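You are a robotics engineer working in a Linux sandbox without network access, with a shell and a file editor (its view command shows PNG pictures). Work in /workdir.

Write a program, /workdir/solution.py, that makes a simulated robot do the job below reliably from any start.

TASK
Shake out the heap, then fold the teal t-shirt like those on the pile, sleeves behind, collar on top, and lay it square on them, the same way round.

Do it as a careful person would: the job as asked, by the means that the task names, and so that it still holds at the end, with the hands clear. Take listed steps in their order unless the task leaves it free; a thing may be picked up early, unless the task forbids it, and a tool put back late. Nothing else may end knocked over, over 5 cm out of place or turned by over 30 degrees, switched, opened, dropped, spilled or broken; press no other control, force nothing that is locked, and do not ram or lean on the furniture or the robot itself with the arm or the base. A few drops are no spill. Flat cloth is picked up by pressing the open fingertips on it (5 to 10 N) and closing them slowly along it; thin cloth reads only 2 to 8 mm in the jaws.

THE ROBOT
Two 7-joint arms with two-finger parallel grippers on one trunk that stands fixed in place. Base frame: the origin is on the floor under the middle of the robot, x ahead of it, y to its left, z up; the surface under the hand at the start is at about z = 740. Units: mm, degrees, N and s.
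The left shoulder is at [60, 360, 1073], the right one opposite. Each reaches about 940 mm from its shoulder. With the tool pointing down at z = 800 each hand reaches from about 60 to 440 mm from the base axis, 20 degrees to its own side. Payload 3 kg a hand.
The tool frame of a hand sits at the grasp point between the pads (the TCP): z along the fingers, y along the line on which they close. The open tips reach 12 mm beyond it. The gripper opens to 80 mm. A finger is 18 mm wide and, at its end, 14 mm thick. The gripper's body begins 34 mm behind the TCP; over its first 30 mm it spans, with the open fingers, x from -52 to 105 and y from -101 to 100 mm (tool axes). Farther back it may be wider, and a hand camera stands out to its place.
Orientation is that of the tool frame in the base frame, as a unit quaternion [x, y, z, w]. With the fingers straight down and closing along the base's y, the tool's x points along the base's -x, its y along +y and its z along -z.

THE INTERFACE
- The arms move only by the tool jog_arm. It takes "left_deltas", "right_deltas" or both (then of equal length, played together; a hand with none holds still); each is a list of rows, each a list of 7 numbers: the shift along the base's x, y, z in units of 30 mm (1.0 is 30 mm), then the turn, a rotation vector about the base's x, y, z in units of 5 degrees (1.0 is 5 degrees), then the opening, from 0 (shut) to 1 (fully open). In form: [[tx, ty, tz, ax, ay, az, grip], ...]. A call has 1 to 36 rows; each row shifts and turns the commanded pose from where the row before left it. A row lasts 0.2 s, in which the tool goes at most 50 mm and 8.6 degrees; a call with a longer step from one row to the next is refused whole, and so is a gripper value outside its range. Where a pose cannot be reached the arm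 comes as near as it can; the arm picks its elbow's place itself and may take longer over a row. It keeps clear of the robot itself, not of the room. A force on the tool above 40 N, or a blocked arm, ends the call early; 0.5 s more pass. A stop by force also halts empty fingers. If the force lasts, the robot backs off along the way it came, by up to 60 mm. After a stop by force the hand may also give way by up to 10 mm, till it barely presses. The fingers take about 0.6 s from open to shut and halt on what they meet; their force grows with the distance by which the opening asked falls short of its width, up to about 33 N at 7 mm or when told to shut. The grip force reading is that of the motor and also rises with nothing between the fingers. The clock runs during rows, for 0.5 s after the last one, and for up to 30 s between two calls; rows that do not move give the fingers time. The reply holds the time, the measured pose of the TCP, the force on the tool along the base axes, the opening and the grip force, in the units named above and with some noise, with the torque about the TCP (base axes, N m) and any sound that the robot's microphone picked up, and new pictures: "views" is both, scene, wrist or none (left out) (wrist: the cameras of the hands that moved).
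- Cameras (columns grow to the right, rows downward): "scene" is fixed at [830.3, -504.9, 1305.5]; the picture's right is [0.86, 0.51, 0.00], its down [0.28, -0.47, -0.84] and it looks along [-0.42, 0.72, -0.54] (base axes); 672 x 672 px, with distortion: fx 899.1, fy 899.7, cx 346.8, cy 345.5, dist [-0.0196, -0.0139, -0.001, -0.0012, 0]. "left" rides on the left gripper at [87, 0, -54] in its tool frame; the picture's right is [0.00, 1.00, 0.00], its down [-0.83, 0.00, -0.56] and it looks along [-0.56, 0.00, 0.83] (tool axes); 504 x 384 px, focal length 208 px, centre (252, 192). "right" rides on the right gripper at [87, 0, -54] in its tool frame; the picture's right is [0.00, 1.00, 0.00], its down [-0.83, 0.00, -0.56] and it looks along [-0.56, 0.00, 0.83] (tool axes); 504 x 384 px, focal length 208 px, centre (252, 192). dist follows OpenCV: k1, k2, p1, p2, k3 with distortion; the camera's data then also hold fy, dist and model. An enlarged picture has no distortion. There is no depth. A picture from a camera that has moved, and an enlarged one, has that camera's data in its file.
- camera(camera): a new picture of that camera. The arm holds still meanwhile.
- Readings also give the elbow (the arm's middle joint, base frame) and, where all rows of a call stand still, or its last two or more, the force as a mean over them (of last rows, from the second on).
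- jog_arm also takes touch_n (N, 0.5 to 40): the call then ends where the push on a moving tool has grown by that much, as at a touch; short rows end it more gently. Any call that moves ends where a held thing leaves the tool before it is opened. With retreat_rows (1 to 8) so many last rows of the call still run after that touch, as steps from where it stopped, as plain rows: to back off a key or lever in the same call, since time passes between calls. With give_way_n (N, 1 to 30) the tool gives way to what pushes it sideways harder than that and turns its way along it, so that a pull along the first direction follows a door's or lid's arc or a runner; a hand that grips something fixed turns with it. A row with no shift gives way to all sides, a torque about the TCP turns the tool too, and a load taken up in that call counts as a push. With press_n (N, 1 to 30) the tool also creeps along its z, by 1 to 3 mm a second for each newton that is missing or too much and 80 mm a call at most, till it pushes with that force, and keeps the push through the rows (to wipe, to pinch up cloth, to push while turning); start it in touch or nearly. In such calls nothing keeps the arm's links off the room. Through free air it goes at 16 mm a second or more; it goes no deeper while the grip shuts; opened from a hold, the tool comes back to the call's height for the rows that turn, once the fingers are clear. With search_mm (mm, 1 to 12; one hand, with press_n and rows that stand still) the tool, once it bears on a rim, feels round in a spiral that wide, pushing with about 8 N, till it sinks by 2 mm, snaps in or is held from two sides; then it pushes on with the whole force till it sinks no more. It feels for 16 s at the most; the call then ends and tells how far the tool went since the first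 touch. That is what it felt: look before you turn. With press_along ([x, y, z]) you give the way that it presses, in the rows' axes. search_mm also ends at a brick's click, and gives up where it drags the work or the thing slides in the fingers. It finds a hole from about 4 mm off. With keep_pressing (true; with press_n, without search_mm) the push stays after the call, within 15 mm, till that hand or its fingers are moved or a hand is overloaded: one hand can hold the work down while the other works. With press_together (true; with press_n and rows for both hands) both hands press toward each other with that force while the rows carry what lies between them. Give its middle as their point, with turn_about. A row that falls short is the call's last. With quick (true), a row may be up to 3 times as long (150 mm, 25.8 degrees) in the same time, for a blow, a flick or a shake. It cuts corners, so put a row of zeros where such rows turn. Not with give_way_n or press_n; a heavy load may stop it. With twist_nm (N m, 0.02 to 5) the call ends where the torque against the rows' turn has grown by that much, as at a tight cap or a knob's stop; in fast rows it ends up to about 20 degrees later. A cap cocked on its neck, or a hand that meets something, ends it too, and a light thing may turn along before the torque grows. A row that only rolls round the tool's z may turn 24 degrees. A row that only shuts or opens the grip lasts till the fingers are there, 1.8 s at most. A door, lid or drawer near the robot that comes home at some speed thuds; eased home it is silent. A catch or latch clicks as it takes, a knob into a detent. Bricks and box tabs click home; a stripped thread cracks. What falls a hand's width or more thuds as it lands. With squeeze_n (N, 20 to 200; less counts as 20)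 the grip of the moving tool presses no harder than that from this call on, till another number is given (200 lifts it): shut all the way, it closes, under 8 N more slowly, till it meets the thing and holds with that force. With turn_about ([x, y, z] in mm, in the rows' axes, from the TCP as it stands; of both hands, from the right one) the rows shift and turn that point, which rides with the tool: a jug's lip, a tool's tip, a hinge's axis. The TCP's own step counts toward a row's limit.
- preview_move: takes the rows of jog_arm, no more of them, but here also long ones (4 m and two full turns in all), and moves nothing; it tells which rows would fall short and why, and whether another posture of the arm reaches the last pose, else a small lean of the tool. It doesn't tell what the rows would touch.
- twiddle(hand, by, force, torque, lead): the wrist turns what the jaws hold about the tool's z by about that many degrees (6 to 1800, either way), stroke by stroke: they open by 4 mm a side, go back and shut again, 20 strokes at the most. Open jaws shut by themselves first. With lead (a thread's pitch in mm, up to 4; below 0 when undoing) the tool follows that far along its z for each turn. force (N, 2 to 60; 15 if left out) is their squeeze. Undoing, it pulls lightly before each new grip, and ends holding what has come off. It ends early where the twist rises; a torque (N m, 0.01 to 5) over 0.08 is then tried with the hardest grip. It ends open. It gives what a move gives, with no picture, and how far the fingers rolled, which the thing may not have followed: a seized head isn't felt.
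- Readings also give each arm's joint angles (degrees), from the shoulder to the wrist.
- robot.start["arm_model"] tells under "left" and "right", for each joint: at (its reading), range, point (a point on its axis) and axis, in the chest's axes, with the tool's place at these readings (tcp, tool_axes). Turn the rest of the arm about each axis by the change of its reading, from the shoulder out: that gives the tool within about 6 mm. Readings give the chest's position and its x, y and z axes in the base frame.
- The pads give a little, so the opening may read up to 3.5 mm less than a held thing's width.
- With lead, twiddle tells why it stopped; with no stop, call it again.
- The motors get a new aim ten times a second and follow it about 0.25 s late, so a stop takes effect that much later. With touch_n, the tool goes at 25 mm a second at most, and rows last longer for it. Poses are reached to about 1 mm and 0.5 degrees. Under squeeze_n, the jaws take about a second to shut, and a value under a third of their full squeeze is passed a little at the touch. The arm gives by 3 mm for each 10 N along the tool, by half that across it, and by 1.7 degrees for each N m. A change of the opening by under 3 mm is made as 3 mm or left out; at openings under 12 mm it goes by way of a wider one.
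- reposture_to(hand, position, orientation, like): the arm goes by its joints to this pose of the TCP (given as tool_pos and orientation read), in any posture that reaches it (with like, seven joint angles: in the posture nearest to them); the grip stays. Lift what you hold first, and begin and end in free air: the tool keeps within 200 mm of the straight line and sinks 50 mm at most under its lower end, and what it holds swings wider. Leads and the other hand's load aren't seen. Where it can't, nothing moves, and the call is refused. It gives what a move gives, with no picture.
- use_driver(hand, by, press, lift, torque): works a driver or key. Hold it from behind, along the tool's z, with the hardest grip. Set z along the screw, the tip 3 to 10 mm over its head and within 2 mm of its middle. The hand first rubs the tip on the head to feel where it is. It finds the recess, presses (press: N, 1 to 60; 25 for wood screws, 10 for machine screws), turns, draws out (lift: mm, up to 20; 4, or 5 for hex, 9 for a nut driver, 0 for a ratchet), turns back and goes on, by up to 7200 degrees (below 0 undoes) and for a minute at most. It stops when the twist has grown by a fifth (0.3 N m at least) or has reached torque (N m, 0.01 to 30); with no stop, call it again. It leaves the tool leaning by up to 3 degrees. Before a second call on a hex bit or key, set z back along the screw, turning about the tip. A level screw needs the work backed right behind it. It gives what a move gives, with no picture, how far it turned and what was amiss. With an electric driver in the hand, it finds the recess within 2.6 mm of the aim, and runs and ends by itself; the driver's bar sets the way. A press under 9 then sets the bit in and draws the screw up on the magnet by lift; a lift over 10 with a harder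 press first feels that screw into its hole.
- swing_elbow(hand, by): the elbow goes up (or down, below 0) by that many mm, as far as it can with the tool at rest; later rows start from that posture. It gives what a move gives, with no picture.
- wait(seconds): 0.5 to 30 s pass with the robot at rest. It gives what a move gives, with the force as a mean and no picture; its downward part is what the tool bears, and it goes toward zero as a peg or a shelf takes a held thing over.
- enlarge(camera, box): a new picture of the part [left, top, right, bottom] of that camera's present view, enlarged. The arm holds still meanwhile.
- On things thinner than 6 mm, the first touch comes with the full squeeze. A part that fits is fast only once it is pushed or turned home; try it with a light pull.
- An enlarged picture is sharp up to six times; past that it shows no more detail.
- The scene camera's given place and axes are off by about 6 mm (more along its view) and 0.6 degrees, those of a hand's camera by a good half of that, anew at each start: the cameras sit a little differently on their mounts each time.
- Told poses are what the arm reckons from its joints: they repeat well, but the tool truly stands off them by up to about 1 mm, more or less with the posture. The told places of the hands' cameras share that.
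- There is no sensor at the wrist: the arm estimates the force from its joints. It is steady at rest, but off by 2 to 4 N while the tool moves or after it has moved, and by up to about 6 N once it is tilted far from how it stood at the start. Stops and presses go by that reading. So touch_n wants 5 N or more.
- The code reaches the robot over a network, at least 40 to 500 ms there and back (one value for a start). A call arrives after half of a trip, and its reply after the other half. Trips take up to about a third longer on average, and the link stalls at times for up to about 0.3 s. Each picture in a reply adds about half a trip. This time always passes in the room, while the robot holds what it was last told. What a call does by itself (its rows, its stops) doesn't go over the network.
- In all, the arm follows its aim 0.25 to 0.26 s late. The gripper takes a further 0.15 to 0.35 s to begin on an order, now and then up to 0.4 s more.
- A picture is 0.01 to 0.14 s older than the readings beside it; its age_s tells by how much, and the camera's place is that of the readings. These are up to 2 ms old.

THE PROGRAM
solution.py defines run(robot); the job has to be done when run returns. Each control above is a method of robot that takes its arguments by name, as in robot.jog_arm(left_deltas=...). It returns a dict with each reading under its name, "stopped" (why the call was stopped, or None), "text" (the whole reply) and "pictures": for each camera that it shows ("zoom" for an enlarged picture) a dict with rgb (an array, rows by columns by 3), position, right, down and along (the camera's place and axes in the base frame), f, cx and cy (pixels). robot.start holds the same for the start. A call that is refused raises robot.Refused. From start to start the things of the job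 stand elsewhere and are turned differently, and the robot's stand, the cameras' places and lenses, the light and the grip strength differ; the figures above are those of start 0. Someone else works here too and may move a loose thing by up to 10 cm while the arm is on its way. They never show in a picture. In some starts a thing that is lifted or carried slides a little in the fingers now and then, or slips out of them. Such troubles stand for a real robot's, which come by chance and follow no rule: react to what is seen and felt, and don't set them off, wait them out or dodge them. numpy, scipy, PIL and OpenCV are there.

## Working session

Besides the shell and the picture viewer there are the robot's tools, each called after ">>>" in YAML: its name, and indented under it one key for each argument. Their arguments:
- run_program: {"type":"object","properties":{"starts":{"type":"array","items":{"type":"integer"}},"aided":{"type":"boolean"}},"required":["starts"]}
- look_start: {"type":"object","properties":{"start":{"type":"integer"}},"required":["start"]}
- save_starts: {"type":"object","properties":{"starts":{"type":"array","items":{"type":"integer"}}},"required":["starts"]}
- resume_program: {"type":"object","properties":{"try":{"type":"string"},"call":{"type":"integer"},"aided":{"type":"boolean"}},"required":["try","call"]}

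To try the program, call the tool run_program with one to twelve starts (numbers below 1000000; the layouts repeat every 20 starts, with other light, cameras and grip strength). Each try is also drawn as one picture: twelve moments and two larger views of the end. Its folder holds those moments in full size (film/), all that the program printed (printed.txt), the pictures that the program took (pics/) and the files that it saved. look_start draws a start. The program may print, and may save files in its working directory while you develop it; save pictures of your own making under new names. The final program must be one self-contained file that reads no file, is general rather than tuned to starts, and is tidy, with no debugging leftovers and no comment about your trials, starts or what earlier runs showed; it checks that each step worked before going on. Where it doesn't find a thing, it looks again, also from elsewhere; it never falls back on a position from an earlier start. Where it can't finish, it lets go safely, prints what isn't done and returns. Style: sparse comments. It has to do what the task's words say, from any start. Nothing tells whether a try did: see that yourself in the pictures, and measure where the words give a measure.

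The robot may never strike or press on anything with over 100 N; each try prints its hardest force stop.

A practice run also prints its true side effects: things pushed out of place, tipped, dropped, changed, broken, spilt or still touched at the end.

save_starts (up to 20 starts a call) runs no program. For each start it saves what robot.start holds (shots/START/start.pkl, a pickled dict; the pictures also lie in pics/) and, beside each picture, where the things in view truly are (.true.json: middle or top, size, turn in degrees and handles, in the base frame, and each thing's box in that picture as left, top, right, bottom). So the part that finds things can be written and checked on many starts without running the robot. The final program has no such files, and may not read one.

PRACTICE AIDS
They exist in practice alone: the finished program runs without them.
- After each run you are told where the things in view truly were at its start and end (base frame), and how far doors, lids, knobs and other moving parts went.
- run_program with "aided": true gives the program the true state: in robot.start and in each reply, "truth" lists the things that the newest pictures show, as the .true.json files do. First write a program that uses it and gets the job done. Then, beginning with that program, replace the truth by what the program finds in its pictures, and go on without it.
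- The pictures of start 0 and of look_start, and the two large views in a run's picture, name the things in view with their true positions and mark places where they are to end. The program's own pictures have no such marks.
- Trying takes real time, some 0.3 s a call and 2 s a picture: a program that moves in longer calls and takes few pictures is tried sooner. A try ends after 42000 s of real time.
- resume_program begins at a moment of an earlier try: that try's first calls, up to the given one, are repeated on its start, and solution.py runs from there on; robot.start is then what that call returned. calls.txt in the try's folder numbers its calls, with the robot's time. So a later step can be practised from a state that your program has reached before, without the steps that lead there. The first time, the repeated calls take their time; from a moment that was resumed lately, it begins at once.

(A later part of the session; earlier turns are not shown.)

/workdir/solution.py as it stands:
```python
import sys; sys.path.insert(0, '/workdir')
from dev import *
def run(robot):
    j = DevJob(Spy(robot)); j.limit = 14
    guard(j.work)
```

```bash
cd /workdir && python tv.py 240,800,-420,160 5 0.55 runs/029_start47/top0[0-8].png runs/029_start54/top01.png runs/029_start40/top0[12].png runs/029_start42/top0[12].png runs/029_start44/top01.png; grep 'hang.pinch\|hang.rise\|shake_out.pinch' runs/029_start54/log.txt | head -12| cut -c1-140; grep 'hang.pinch\|shake_out.pinch' runs/029_start47/log.txt | grep -v ' w[34][0-9]\..*w[348][0-9]\.' | cut -c1-130 | head -40
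```

```text
16 hang.pinch jog_ t=19(2) |432 -60 880 F1 w40.0 q21,125 |520 -560 1050 F2 w80.1 q-15,129
17 hang.pinch jog_ t=22(40) |431 -63 770 F3 w40.0 q15,122 |520 -560 1050 F2 w80.1 q-15,129
18 hang.pinch jog_ t=24(51) |431 -63 762 F3 w40.0 q15,122 |520 -560 1050 F2 w80.1 q-15,129
19 hang.pinch jog_ t=26(50) |431 -63 758 F6 w40.0 q14,122 |520 -560 1050 F2 w80.1 q-15,129
20 hang.pinch jog_ t=34(252) |433 -67 758 F7 w5.7 q14,121 |520 -560 1050 F2 w80.1 q-15,129
21 hang.rise jog_ t=35(59) |433 -66 954 F2 w5.7 q24,122 |520 -560 1050 F1 w80.1 q-15,129
29 hang.pinch jog_ t=51(2) |365 69 881 F1 w40.0 q20,152 |520 -559 1051 F2 w80.1 q-15,129
30 hang.pinch jog_ t=53(8) |365 69 769 F1 w40.0 q10,149 |520 -559 1051 F1 w80.1 q-15,129
31 hang.pinch jog_ t=55(43) |365 69 761 F2 w40.0 q8,149 |520 -559 1051 F1 w80.1 q-15,129
32 hang.pinch jog_ t=57(52) |365 68 756 F5 w40.0 q7,148 |520 -559 1051 F1 w80.1 q-15,129
33 hang.pinch jog_ t=64(218) |369 66 755 F8 w4.9 q7,148 |520 -559 1051 F1 w80.1 q-15,129
34 hang.rise jog_ t=66(45) |368 66 953 F2 w4.9 q22,150 |520 -559 1051 F1 w80.1 q-15,129
17 hang.pinch jog_ t=25(139) |544 -240 757 F8 w3.8 q15,59 |520 -560 1050 F1 w80.0 q-15,129
31 shake_out.pinch jog_ t=63(54) |503 110 1007 F2 w3.5 q7,131 |479 -67 881 F1 w40.0 q28,135
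32 shake_out.pinch jog_ t=65(49) |503 110 1006 F1 w3.5 q7,131 |480 -68 759 F2 w40.0 q17,132
33 shake_out.pinch jog_ t=67(41) |503 110 1006 F1 w3.5 q7,131 |480 -68 756 F5 w40.0 q17,131
34 shake_out.pinch jog_ t=75(273) |503 110 1006 F1 w3.5 q7,131 |481 -64 756 F8 w6.4 q17,131
49 hang.pinch jog_ t=114(142) |372 -330 755 F7 w4.5 q20,65 |520 -559 1050 F2 w80.0 q-20,129
55 shake_out.pinch jog_ t=131(49) |546 110 1038 F0 w4.5 q5,122 |467 -99 880 F1 w40.0 q16,141
56 shake_out.pinch jog_ t=133(47) |546 110 1038 F1 w4.5 q5,122 |467 -99 759 F2 w40.0 q10,138
57 shake_out.pinch jog_ t=134(45) |546 110 1038 F1 w4.5 q5,122 |468 -99 755 F7 w40.0 q9,137
58 shake_out.pinch jog_ t=142(243) |546 110 1038 F1 w4.5 q5,122 |468 -95 755 F8 w6.4 q10,137
72 hang.pinch jog_ t=179(151) |328 86 759 F7 w7.0 q4,156 |520 -559 1050 F1 w80.0 q-12,129
78 shake_out.pinch jog_ t=196(18) |439 110 1033 F1 w4.2 q18,139 |480 -138 880 F1 w40.0 q22,142
79 shake_out.pinch jog_ t=197(17) |439 110 1033 F0 w4.2 q18,139 |480 -138 759 F2 w40.0 q12,139
80 shake_out.pinch jog_ t=199(15) |439 110 1033 F0 w4.2 q18,139 |481 -138 755 F8 w39.7 q11,139
81 shake_out.pinch jog_ t=201(24) |439 110 1033 F1 w4.2 q18,139 |482 -134 755 F8 w3.2 q11,138
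94 hang.pinch jog_ t=238(53) |384 83 756 F8 w8.0 q12,147 |520 -560 1049 F1 w80.0 q-5,129
100 shake_out.pinch jog_ t=253(12) |439 110 1004 F1 w7.4 q33,142 |501 -148 880 F1 w40.0 q27,140
101 shake_out.pinch jog_ t=254(12) |439 110 1004 F2 w7.4 q33,142 |502 -147 760 F1 w40.0 q16,136
102 shake_out.pinch jog_ t=256(10) |439 110 1004 F2 w7.4 q33,142 |502 -147 755 F4 w40.0 q15,135
103 shake_out.pinch jog_ t=258(9) |439 110 1004 F2 w7.4 q33,142 |502 -147 755 F5 w40.0 q15,135
104 shake_out.pinch jog_ t=261(26) |439 110 1004 F2 w7.4 q33,142 |503 -144 755 F8 w3.8 q15,135
120 hang.pinch jog_ t=304(20) |382 -331 754 F9 w3.5 q19,62 |519 -560 1050 F2 w80.0 q-20,129
126 shake_out.pinch jog_ t=322(15) |520 110 1066 F1 w3.5 q3,124 |485 -129 880 F1 w40.0 q15,141
127 shake_out.pinch jog_ t=324(14) |521 110 1066 F2 w3.5 q3,124 |485 -129 760 F1 w40.0 q9,138
128 shake_out.pinch jog_ t=326(13) |521 110 1066 F2 w3.5 q3,124 |485 -128 754 F5 w40.0 q8,137
129 shake_out.pinch jog_ t=335(78) |521 110 1066 F2 w3.5 q3,124 |485 -124 755 F7 w3.8 q8,137
```

View /workdir/pics/m.png

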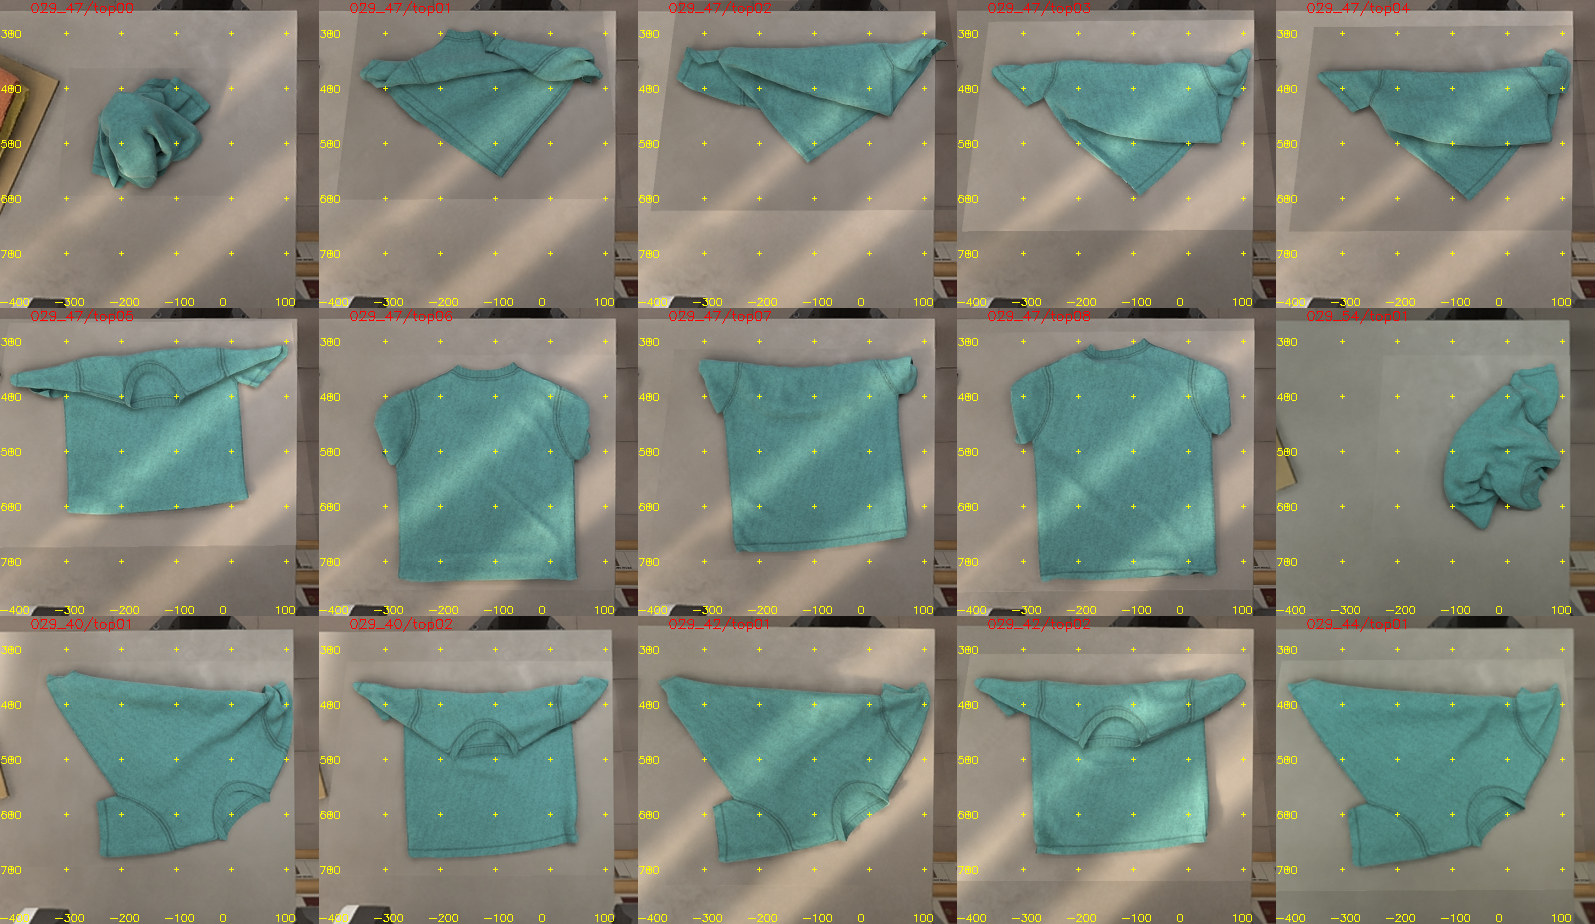

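```bash
cd /workdir && wc -l core.py dev.py solution.py && cat core.py | sed -n 1,520p
```

```text
  985 core.py
   68 dev.py
    5 solution.py
 1058 total
"""Shake out a heaped teal t-shirt, fold it like those on the pile and lay it on them."""
from contextlib import suppress

import cv2
import numpy as np
from scipy.optimize import minimize
from scipy.spatial.transform import Rotation


def V(*values):
    return np.array(values, float)


def unit(v):
    return v / np.linalg.norm(v)


def along(degrees):
    return V(np.cos(np.radians(degrees)), np.sin(np.radians(degrees)))


def heading(v):
    return np.degrees(np.arctan2(v[1], v[0]))


def perp(v):
    return V(-v[1], v[0])


def wrap(angle, middle, period=360):
    return middle + (angle - middle + period / 2) % period - period / 2


def dist(points, point):
    return np.linalg.norm(points - point, axis=-1)


class Trouble(Exception):
    """A step did not work, so the scene has to be looked at again."""


# ---------------------------------------------------------------- the workplace and the hands

HANDS = ('left', 'right')
SIGN = {'left': 1, 'right': -1}
TABLE, NEAR_EDGE, LEFT_EDGE = 740.0, 262.0, 115.0
LANE = -112.0  # y of the strip of table that both hands reach
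X, Y = V(1, 0), V(0, 1)
DOWN = Rotation.from_quat([0, 1, 0, 0])
CAMERA = V(87, 0, -54)
HULL = np.array([(x, y, z) for x in (-52, 0, 35) for y in range(-101, 102, 20) for z in (-34, -64)]
                + [(x, y, z) for x, z in ((70, -60), (105, -40), (118, -61)) for y in (-22, 0, 22)]
                + [(x, y, 12) for x in (-9, 9) for y in (-38, 0, 38)], float)


def pose(xy, z, yaw=0.0, lean=(0, 0), grip=1.0):
    """A hand's place, its turn, the degrees its fingers point toward x and y, and its opening."""
    return V(*xy, z, yaw, *lean, grip)


def moved(p, by=(0, 0), up=0.0, grip=None):
    return pose(p[:2] + by, p[2] + up, p[3], p[4:6], p[6] if grip is None else grip)


def leaning(lean):
    return Rotation.from_rotvec(np.radians([lean[1], -lean[0], 0]))


def attitude(p):
    return leaning(p[4:6]) * Rotation.from_euler('z', p[3], degrees=True) * DOWN


def hull(p):
    return p[:3] + attitude(p).apply(HULL)


def outward(hand, xy):
    return xy - V(60, 360 * SIGN[hand])


def easy_yaw(hand, xy):
    """The middle of the wrist's range at this place."""
    return heading(outward(hand, xy)) - 45 * SIGN[hand]


def extension(hand, p):
    """How far the wrist is from the shoulder."""
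    fingers = attitude(p).apply([0, 0, 1])
    arm = p[:3] - 210 * fingers - (60, 360 * SIGN[hand], 1073)
    return np.linalg.norm(arm - 88 * unit(arm - fingers * (arm @ fingers)))


def reaches(hand, p):
    return 240 < extension(hand, p) < 690 and abs(p[3] - easy_yaw(hand, p[:2])) < 150


def eased(hand, p):
    """The pose, leaning as much as it takes to be reached."""
    for _ in range(15):
        excess = extension(hand, p) - np.clip(extension(hand, p), 230, 700)
        if excess == 0:
            break
        p = pose(p[:2], p[2], p[3], p[4:6] + 2 * np.sign(excess) * unit(outward(hand, p[:2])), p[6])
    return p


def looking_down(xy, z, tilt=0.0):
    p = pose(xy, z, 0, (tilt - 34, 0))
    p[:3] -= attitude(p).apply(CAMERA)
    return p


HOME = {'left': pose((560, 300), 1080), 'right': looking_down((520, -100), 1240, 12.5)}
HOME_JOINTS = {'left': [7, -2, 0, 118, 0, 60, 7], 'right': [22, 18, 0, 80, 8, 96, 24]}


class Arms:
    def __init__(self, robot):
        self.robot = robot
        self.at = {h: pose((0, 0), 0, grip=float(robot.start[h + '_grip_width'] > 20)) for h in HANDS}
        self.note(robot.start)

    def note(self, reply):
        self.reply = reply
        for h in HANDS:
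            x, y, z = reply[h + '_tool_pos']
            turn = Rotation.from_quat(reply[h + '_orientation'])
            fingers = turn.apply([0, 0, 1])
            lean = fingers[:2] / (np.linalg.norm(fingers[:2]) + 1e-9) * np.degrees(np.arccos(min(1, -fingers[2])))
            yaw = np.degrees((leaning(lean).inv() * turn * DOWN.inv()).as_rotvec()[2])
            self.at[h] = pose((x, y), z, wrap(yaw, easy_yaw(h, V(x, y))), lean, self.at[h][6])

    def holds(self, hand):
        return self.at[hand][6] == 0 and self.reply[hand + '_grip_width'] > 0.6

    def move(self, *legs, views='none', **options):
        """Each leg gives poses by hand, and either its rows or its step in mm a row."""
        hands = [h for h in HANDS if any(h in leg for leg in legs)]
        track = [{h: self.at[h] for h in hands}]
        for leg in legs:
            start = track[-1]
            change = {h: eased(h, leg[h]) - start[h] if h in leg else np.zeros(7) for h in hands}
            count = leg.get('rows') or int(np.ceil(max(1, *(
                max(np.linalg.norm(d[:3]) / leg.get('step', 45), np.linalg.norm(d[3:6]) / 8) for d in change.values()))))
            track += [{h: start[h] + change[h] * ((k + 1) / count) for h in hands} for k in range(count)]
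        for first in range(0, len(track) - 1, 36):
            part = track[first:first + 37]
            rows = {h + '_deltas': [
                [*((b[h] - a[h])[:3] / 30).tolist(),
                 *(np.degrees((attitude(b[h]) * attitude(a[h]).inv()).as_rotvec()) / 5).tolist(),
                 float(np.clip(b[h][6], 0, 1))] for a, b in zip(part, part[1:])] for h in hands}
            carrying = [h for h in hands if self.holds(h) and all(p[h][6] == 0 for p in part)]
            try:
                reply = self.robot.jog_arm(views=views if part[-1] is track[-1] else 'none', **rows, **options)
            except self.robot.Refused as refusal:
                raise Trouble(f'move refused: {refusal}')
            for h in hands:
                self.at[h] = part[-1][h]
            self.note(reply)
            if reply['stopped']:
                raise Trouble(f"move stopped: {reply['stopped']}")
            for h in hands:
                miss = (self.at[h] - part[-1][h])[:2 if 'press_n' in options else 3]
                if np.linalg.norm(miss) > 14:
                    raise Trouble(f'the {h} hand fell short')
            for h in carrying:
                if not self.holds(h):
                    raise Trouble(f'the cloth slipped from the {h} hand')
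        return reply

    def reposture(self, hand):
        p = HOME[hand]
        try:
            self.note(self.robot.reposture_to(hand=hand, position=p[:3].tolist(), like=HOME_JOINTS[hand],
                                              orientation=attitude(p).as_quat().tolist()))
        except self.robot.Refused:
            pass

    def home(self):
        with suppress(Trouble):
            self.move(HOME)
        for h in HANDS:
            if abs(self.reply[h + '_joint angles'][2]) > 22 or dist(self.at[h][:4], HOME[h][:4]) > 20:
                self.reposture(h)

    def shake(self, hands, stroke):
        top = {h: self.at[h] for h in hands}
        low = {h: moved(p, up=-stroke) for h, p in top.items()}
        self.move(*[dict(leg, rows=1) for leg in (low, top) * 2], quick=True)


# ---------------------------------------------------------------- pictures

CORNER = V(200, -900)  # top views have a pixel a millimetre, rows along x and columns along y
GRID = np.moveaxis(np.mgrid[:800, :1150], 0, -1) + CORNER
ON_TABLE = (GRID[..., 0] > NEAR_EDGE - 25) & (GRID[..., 1] < LEFT_EDGE + 45)


def project(picture, xy, z):
    d = np.concatenate([xy, np.full(xy.shape[:-1] + (1,), z)], -1) - picture['position']
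    depth = np.maximum(d @ picture['along'], 1)
    return (picture['cx'] + picture['f'] * (d @ picture['right']) / depth,
            picture['cy'] + picture['f'] * (d @ picture['down']) / depth)


def top_view(picture, z, grid=GRID):
    u, v = project(picture, grid, z)
    return cv2.remap(picture['rgb'], u.astype('f'), v.astype('f'), cv2.INTER_CUBIC)


def teal_points(picture, axis, at):
    """Where the rays to the shirt meet the plane on which that coordinate has that value."""
    v, u = np.nonzero(largest(teal(picture['rgb'])))
    rays = picture['along'] + np.outer((u - picture['cx']) / picture['f'], picture['right']) \
        + np.outer((v - picture['cy']) / picture['f'], picture['down'])
    gap = at - picture['position'][axis]
    rays = rays[rays[:, axis] * np.sign(gap) > 0.1]
    if len(rays) < 300:
        raise Trouble('the shirt does not hang where it should')
    return picture['position'] + rays * gap / rays[:, [axis]]


def teal(rgb):
    r, g, b = np.moveaxis(cv2.GaussianBlur(rgb.astype('f'), (0, 0), 0.8), -1, 0)
    return (g - r > 0.17 * (g + 8)) & (b - r > 0.08 * (g + 8))


def largest(mask):
    """The largest patch of a mask, with its holes filled."""
    mask = cv2.morphologyEx(mask.astype(np.uint8), cv2.MORPH_OPEN, np.ones((3, 3), np.uint8))
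    rims = cv2.findContours(mask, cv2.RETR_EXTERNAL, cv2.CHAIN_APPROX_NONE)[0]
    patch = np.zeros_like(mask)
    if rims:
        cv2.fillPoly(patch, [max(rims, key=cv2.contourArea)], 1)
    return patch > 0


def chroma(rgb):
    logs = np.log(cv2.GaussianBlur(rgb.astype('f'), (0, 0), 1.5) + 8)
    return np.dstack([logs[..., 0] - logs[..., 1], (logs[..., 2] - logs[..., 1]) / 2])


def top_of_pile(rgb):
    """The patch that has the colour of the middle of the largest other thing on the table."""
    seen = (GRID[..., 0] > NEAR_EDGE + 10) & (GRID[..., 1] < LEFT_EDGE - 10) & (rgb.max(2) > 25) & ~teal(rgb)
    colour = chroma(rgb)
    thing = largest(seen & (dist(colour, np.median(colour[seen], 0)) > 0.2))
    if thing.sum() < 15000:
        return np.zeros_like(thing)
    depth = cv2.distanceTransform(thing.astype(np.uint8), cv2.DIST_L2, 3)
    return largest(seen & (dist(colour, np.median(colour[depth > 0.7 * depth.max()], 0)) < 0.17))


def neckline(picture, z, collar, up):
    """How clearly the deep front neckline shows below this point."""
    v, u = np.mgrid[40:-120:-1, -110:111]
    patch = top_view(picture, z, collar + u[..., None] * perp(up) + v[..., None] * up)
    grey = np.log(patch.astype('f').sum(2) + 10)
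    dark = np.clip(cv2.GaussianBlur(grey, (0, 0), 4) - cv2.GaussianBlur(grey, (0, 0), 1.2), -0.04, 0.04)
    t = np.linspace(-0.92, 0.92, 100)
    best = 0.0
    for turn in range(-18, 19, 6):
        for width, depth in ((52, 52), (58, 46), (58, 54), (64, 48)):
            arc = np.outer(width * t, along(turn)) + np.outer(depth * np.abs(t) ** 2.3 - 65, along(turn + 90))
            around = np.array([dark[i - 24:i + 25, j - 24:j + 25] for i, j in np.int32(np.c_[40.5 - arc[:, 1], 110.5 + arc[:, 0]])])
            best = max(best, around.reshape(5, 20, 49, 49).mean(1).min(0).max() / 0.04)
    return best


class Box:
    """A frame on the table: u runs across a shirt and v toward its collar."""

    def __init__(self, origin, up):
        self.origin, self.up, self.side = origin, up, -perp(up)

    def local(self, xy):
        return (xy - self.origin) @ np.array([self.side, self.up]).T

    def world(self, uv):
        return self.origin + np.asarray(uv) @ np.array([self.side, self.up])


def rectangle(points, toward):
    """The frame, width and length of an oblong patch; v is the axis nearest to toward."""
    box = Box(points.mean(0), toward)
    for _ in range(3):
        u, v = box.local(points).T
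        stations = np.linspace(*np.percentile(v, [14, 80]), 12)
        edges = np.array([(u[near].min(), u[near].max()) for near in np.abs(v - stations[:, None]) < 4])
        slope, offset = np.polyfit(stations, edges.mean(1), 1)
        box = Box(box.world((offset, sum(np.percentile(v, [0.2, 99.8])) / 2)), unit(box.up + slope * box.side))
    return box, float(np.median(np.diff(edges))), float(np.ptp(np.percentile(v, [0.2, 99.8])))


# ---------------------------------------------------------------- the shirt's outline

HEM, ARMPIT, SHOULDER, COLLAR = V(159, 0), V(163, 256), V(138, 396), V(53, 440)
CUFF = V(195, 239), V(246, 324)
CELL = 5.0


def draw_pattern():
    """Layers: the body, the body with its sleeves, and where loose sleeves may lie."""
    half = [HEM, ARMPIT, SHOULDER, V(62, 428), COLLAR, V(0, 427)]
    layers = np.zeros((3, 600, 700), np.uint8)
    for s in (1, -1):
        for layer, outline in ((0, half + [V(0, 0)]), (1, half + [V(0, 0)]), (1, [ARMPIT, *CUFF, SHOULDER])):
            cv2.fillPoly(layers[layer], [np.int32(np.array(outline) * (s, 1) + (350, 80))], 1)
        cv2.circle(layers[2], (350 + s * 185, 390), 95, 1, -1)
    return cv2.resize(np.dstack(layers).astype('f'), None, fx=1 / CELL, fy=1 / CELL, interpolation=cv2.INTER_AREA)


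PATTERN = draw_pattern()


class Shape(Box):
    """The pattern lying on the table, with at most one straight fold."""

    def __init__(self, x, y, turn, fold_turn=90.0, fold_at=-500.0):
        super().__init__(V(x, y) - 220 * along(turn), along(turn))
        self.normal = along(fold_turn)
        self.offset = fold_at + 220 * self.normal[1]
        self.misfit = np.inf

    def depth(self, uv):
        return uv @ self.normal - self.offset

    def mirrored(self, uv):
        return uv - 2 * self.depth(uv) * self.normal

    def place(self, uv):
        return self.world(uv if self.depth(uv) > 0 else self.mirrored(uv))

    def is_bare(self, uv):
        """Whether the other side of the fold leaves this point of the pattern free."""
        column, row = np.int32((self.mirrored(uv) + (350, 80)) / CELL)
        return not (0 <= row < PATTERN.shape[0] and 0 <= column < PATTERN.shape[1] and PATTERN[row, column, 0] > 0.5)

    def draw(self, corner, n):
        axes, shift = np.array([self.side, self.up])[:, ::-1] * CELL, self.local(corner)
        flip = np.eye(2) - 2 * np.outer(self.normal, self.normal)
        parts = [cv2.warpAffine(PATTERN, np.c_[a, t + (348, 78)] / CELL, (n, n), flags=cv2.INTER_LINEAR | cv2.WARP_INVERSE_MAP)
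                 for a, t in ((axes, shift), (flip @ axes, self.mirrored(shift)))]
        gx, gy, base = np.float32([*(self.normal @ axes), self.depth(shift)]) / CELL
        k = np.arange(n, dtype='f')
        return np.maximum(*parts) * np.clip(gx * k + gy * k[:, None] + base + 0.5, 0, 1)[..., None]


class View:
    """The shirt's silhouette as seen from above."""
    N = 128

    def __init__(self, picture, z):
        self.picture, self.z = picture, z
        self.mask = largest(teal(top_view(picture, z)) & ON_TABLE)
        self.points = GRID[self.mask]
        if len(self.points) < 4000:
            raise Trouble('the shirt is not in sight')
        self.centre = self.points.mean(0)
        self.corner = self.centre - CELL * self.N / 2
        row, column = self.corner - CORNER
        self.coarse = cv2.warpAffine(cv2.blur(self.mask.astype('f'), (5, 5)), np.float32([[CELL, 0, column], [0, CELL, row]]),
                                     (self.N, self.N), flags=cv2.INTER_LINEAR | cv2.WARP_INVERSE_MAP)
        self.area = len(self.points) / CELL ** 2

    def misfit(self, params):
        body, whole, loose = np.moveaxis(Shape(*params).draw(self.corner, self.N), -1, 0)
        wrong = np.abs(self.coarse - whole) * (1 - 0.7 * loose * (1 - body))
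        return float(wrong.sum() + self.area - self.coarse.sum()) / self.area

    def refine(self, *params):
        simplex = np.vstack([params, params + np.diag([10, 10, 5, 5, 10][:len(params)])])
        result = minimize(self.misfit, params, method='Nelder-Mead',
                          options=dict(initial_simplex=simplex, xatol=0.5, fatol=3e-4, maxfev=350))
        shape = Shape(*result.x)
        shape.misfit = result.fun
        return shape

    def fit_flat(self):
        turns = sorted(range(0, 360, 10), key=lambda turn: self.misfit((*self.centre, turn)))
        return min((self.refine(*self.centre, turn) for turn in turns[:3]), key=lambda s: s.misfit)

    def fit_folded(self):
        """Tries every fold of the pattern along each long edge of the silhouette."""
        rim = cv2.approxPolyDP(cv2.convexHull(self.points.astype('f')), 14, True)[:, 0].astype(float)
        edges = sorted(zip(rim, np.roll(rim, -1, 0)), key=lambda e: -dist(*e))[:4]
        inward = [heading(perp(b - a) * np.sign(perp(b - a) @ (self.centre - a))) for a, b in edges]
        cells = (np.moveaxis(np.mgrid[:self.N, :self.N], 0, -1) - self.N / 2) * CELL
        seeds = []
        for fold in [(turn, at) for turn in range(0, 360, 10) for at in range(-200, 21, 20)]:
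            whole = Shape(0, 0, 0, *fold).draw(cells[0, 0], self.N)[..., 1]
            if 0.8 < whole.sum() / self.area < 1.3:
                a, b = np.tensordot(whole, cells, 2) / whole.sum()
                for turn in np.array(inward) - fold[0] + 90:
                    seeds.append((*(self.centre - a * along(turn) - b * along(turn + 90)), turn, *fold))
        shapes = [self.refine(*seed) for seed in sorted(seeds, key=self.misfit)[:4]]
        return min(shapes + [Shape(0, 0, 0)], key=lambda s: s.misfit)

    def near(self, point, radius):
        return self.points[dist(self.points, point) < radius]

    def edge(self, point, out, reach=45):
        """Where a line through the point leaves the cloth."""
        d = self.near(point, reach) - point
        d = d[np.abs(d @ perp(out)) < 5]
        if not len(d):
            raise Trouble('no cloth where its edge should be')
        return point + out * (d @ out).max()


class Pile(Box):
    def __init__(self, box, width, length, top):
        super().__init__(box.origin, box.up)
        self.width, self.length, self.top = width, length, top
        self.home = box

    def place(self, box):
        super().__init__(box.origin, box.up)

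    def left_edge(self):
        return self.origin[1] + (abs(self.side[1]) * self.width + abs(self.up[1]) * self.length) / 2

    def route(self, target, direction):
        """Poses along an arc on which the pile, pushed from the side, comes close to this place and direction."""
        chord, first = target - self.origin, heading(self.up)
        turn = np.clip(wrap(direction - first, 0), *np.linalg.norm(chord) * V(-0.19, 0.19))
        square = wrap(first + turn / 2 + 90, heading(chord), 180)
        course = along(np.clip(heading(chord), square - 9, square + 9))
        chord = course * chord[1] / course[1]
        return [Box(self.origin + t * chord - perp(chord) * np.radians(turn) * t * (1 - t) / 2, along(first + t * turn))
                for t in np.linspace(0, 1, 9)]

    def covers(self, xy, margin):
        return (np.abs(self.local(xy)) < V(self.width, self.length) / 2 + margin).all(-1)

    def is_clear(self, p):
        points = hull(p)
        return not (self.covers(points[:, :2], 12) & (points[:, 2] < self.top + 6)).any()

    def above(self, p):
        """The pose, raised as far as it takes to clear the pile."""
        while not self.is_clear(p):
            p = moved(p, up=3)
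        return p


# ---------------------------------------------------------------- the job

LOOSE, HALF, STRIP, PACKET, STACKED, CHECKED, DONE = range(7)
P = dict(lean=8, open=52, inset=8, slide=24, v=37)
STACKING_PLACE = V(465, -372)  # where both hands reach over the pile


class Job:
    def __init__(self, robot):
        self.robot, self.arms = robot, Arms(robot)
        self.pile, self.tried = None, []
        self.stage, self.up, self.side = LOOSE, X, 1
        self.failures = self.lays = 0

    def picture(self):
        return self.robot.camera(camera='right')['pictures']['right']

    def enlarged(self, picture, points, z):
        """An enlarged picture of these points, from the right hand's present view."""
        u, v = project(picture, points, z)
        box = np.clip([u.min() - 8, v.min() - 8, u.max() + 8, v.max() + 8], 0, picture['rgb'].shape[1::-1] * 2)
        try:
            return self.robot.enlarge(camera='right', box=[int(c) for c in box])['pictures']['zoom']
        except self.robot.Refused:
            return picture

    def view(self, z):
        picture = self.picture()
        view = View(self.enlarged(picture, View(picture, z).points, z), z)
        view.wide = picture
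        return view

    def look(self, z):
        self.arms.home()
        for place in ((480, -450), (700, -250), None):
            try:
                view = self.view(z)
                if dist(view.centre, self.arms.at['right'][:2]) < 260 or place is None:
                    return view
                place = np.clip(view.centre, (440, -600), (700, -100))
            except Trouble:
                if place is None:
                    raise
            self.arms.move({'right': looking_down(place, 1220, 8)})

    def shows_front(self, view, collar, up):
        square = collar - 35 * up + 130 * np.array([X, -X, Y, -Y])
        return neckline(self.enlarged(view.wide, square, view.z), view.z, collar, up) > 0.55

    # ------------------------------------------------------------ the pile

    def sight_pile(self, z, *first):
        """The points of the pile's top shirt, which is the teal one once it is stacked."""
        for place in (*first, (480, -500), (480, -150), (650, -650)):
            for _ in range(2):
                self.arms.move({'right': looking_down(place, 1160)})
                picture = self.picture()
                rgb = top_view(picture, z)
                points = GRID[largest(teal(rgb) & ON_TABLE) if self.stage >= STACKED else top_of_pile(rgb)]
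                if len(points) < 15000:
                    break
                if dist(points.mean(0), place) < 35:
                    return points, picture
                place = points.mean(0)
        raise Trouble('the pile is not in sight')

    def find_pile(self):
        """Measures the top shirt of the pile; its height is the one at which two views agree."""
        guess = TABLE + 45
        middle = self.sight_pile(guess)[0].mean(0)
        cameras, middles = [], []
        for side in (-1, 1):
            self.arms.move({'right': looking_down(middle + side * 90 * Y, 1160)})
            picture = self.picture()
```

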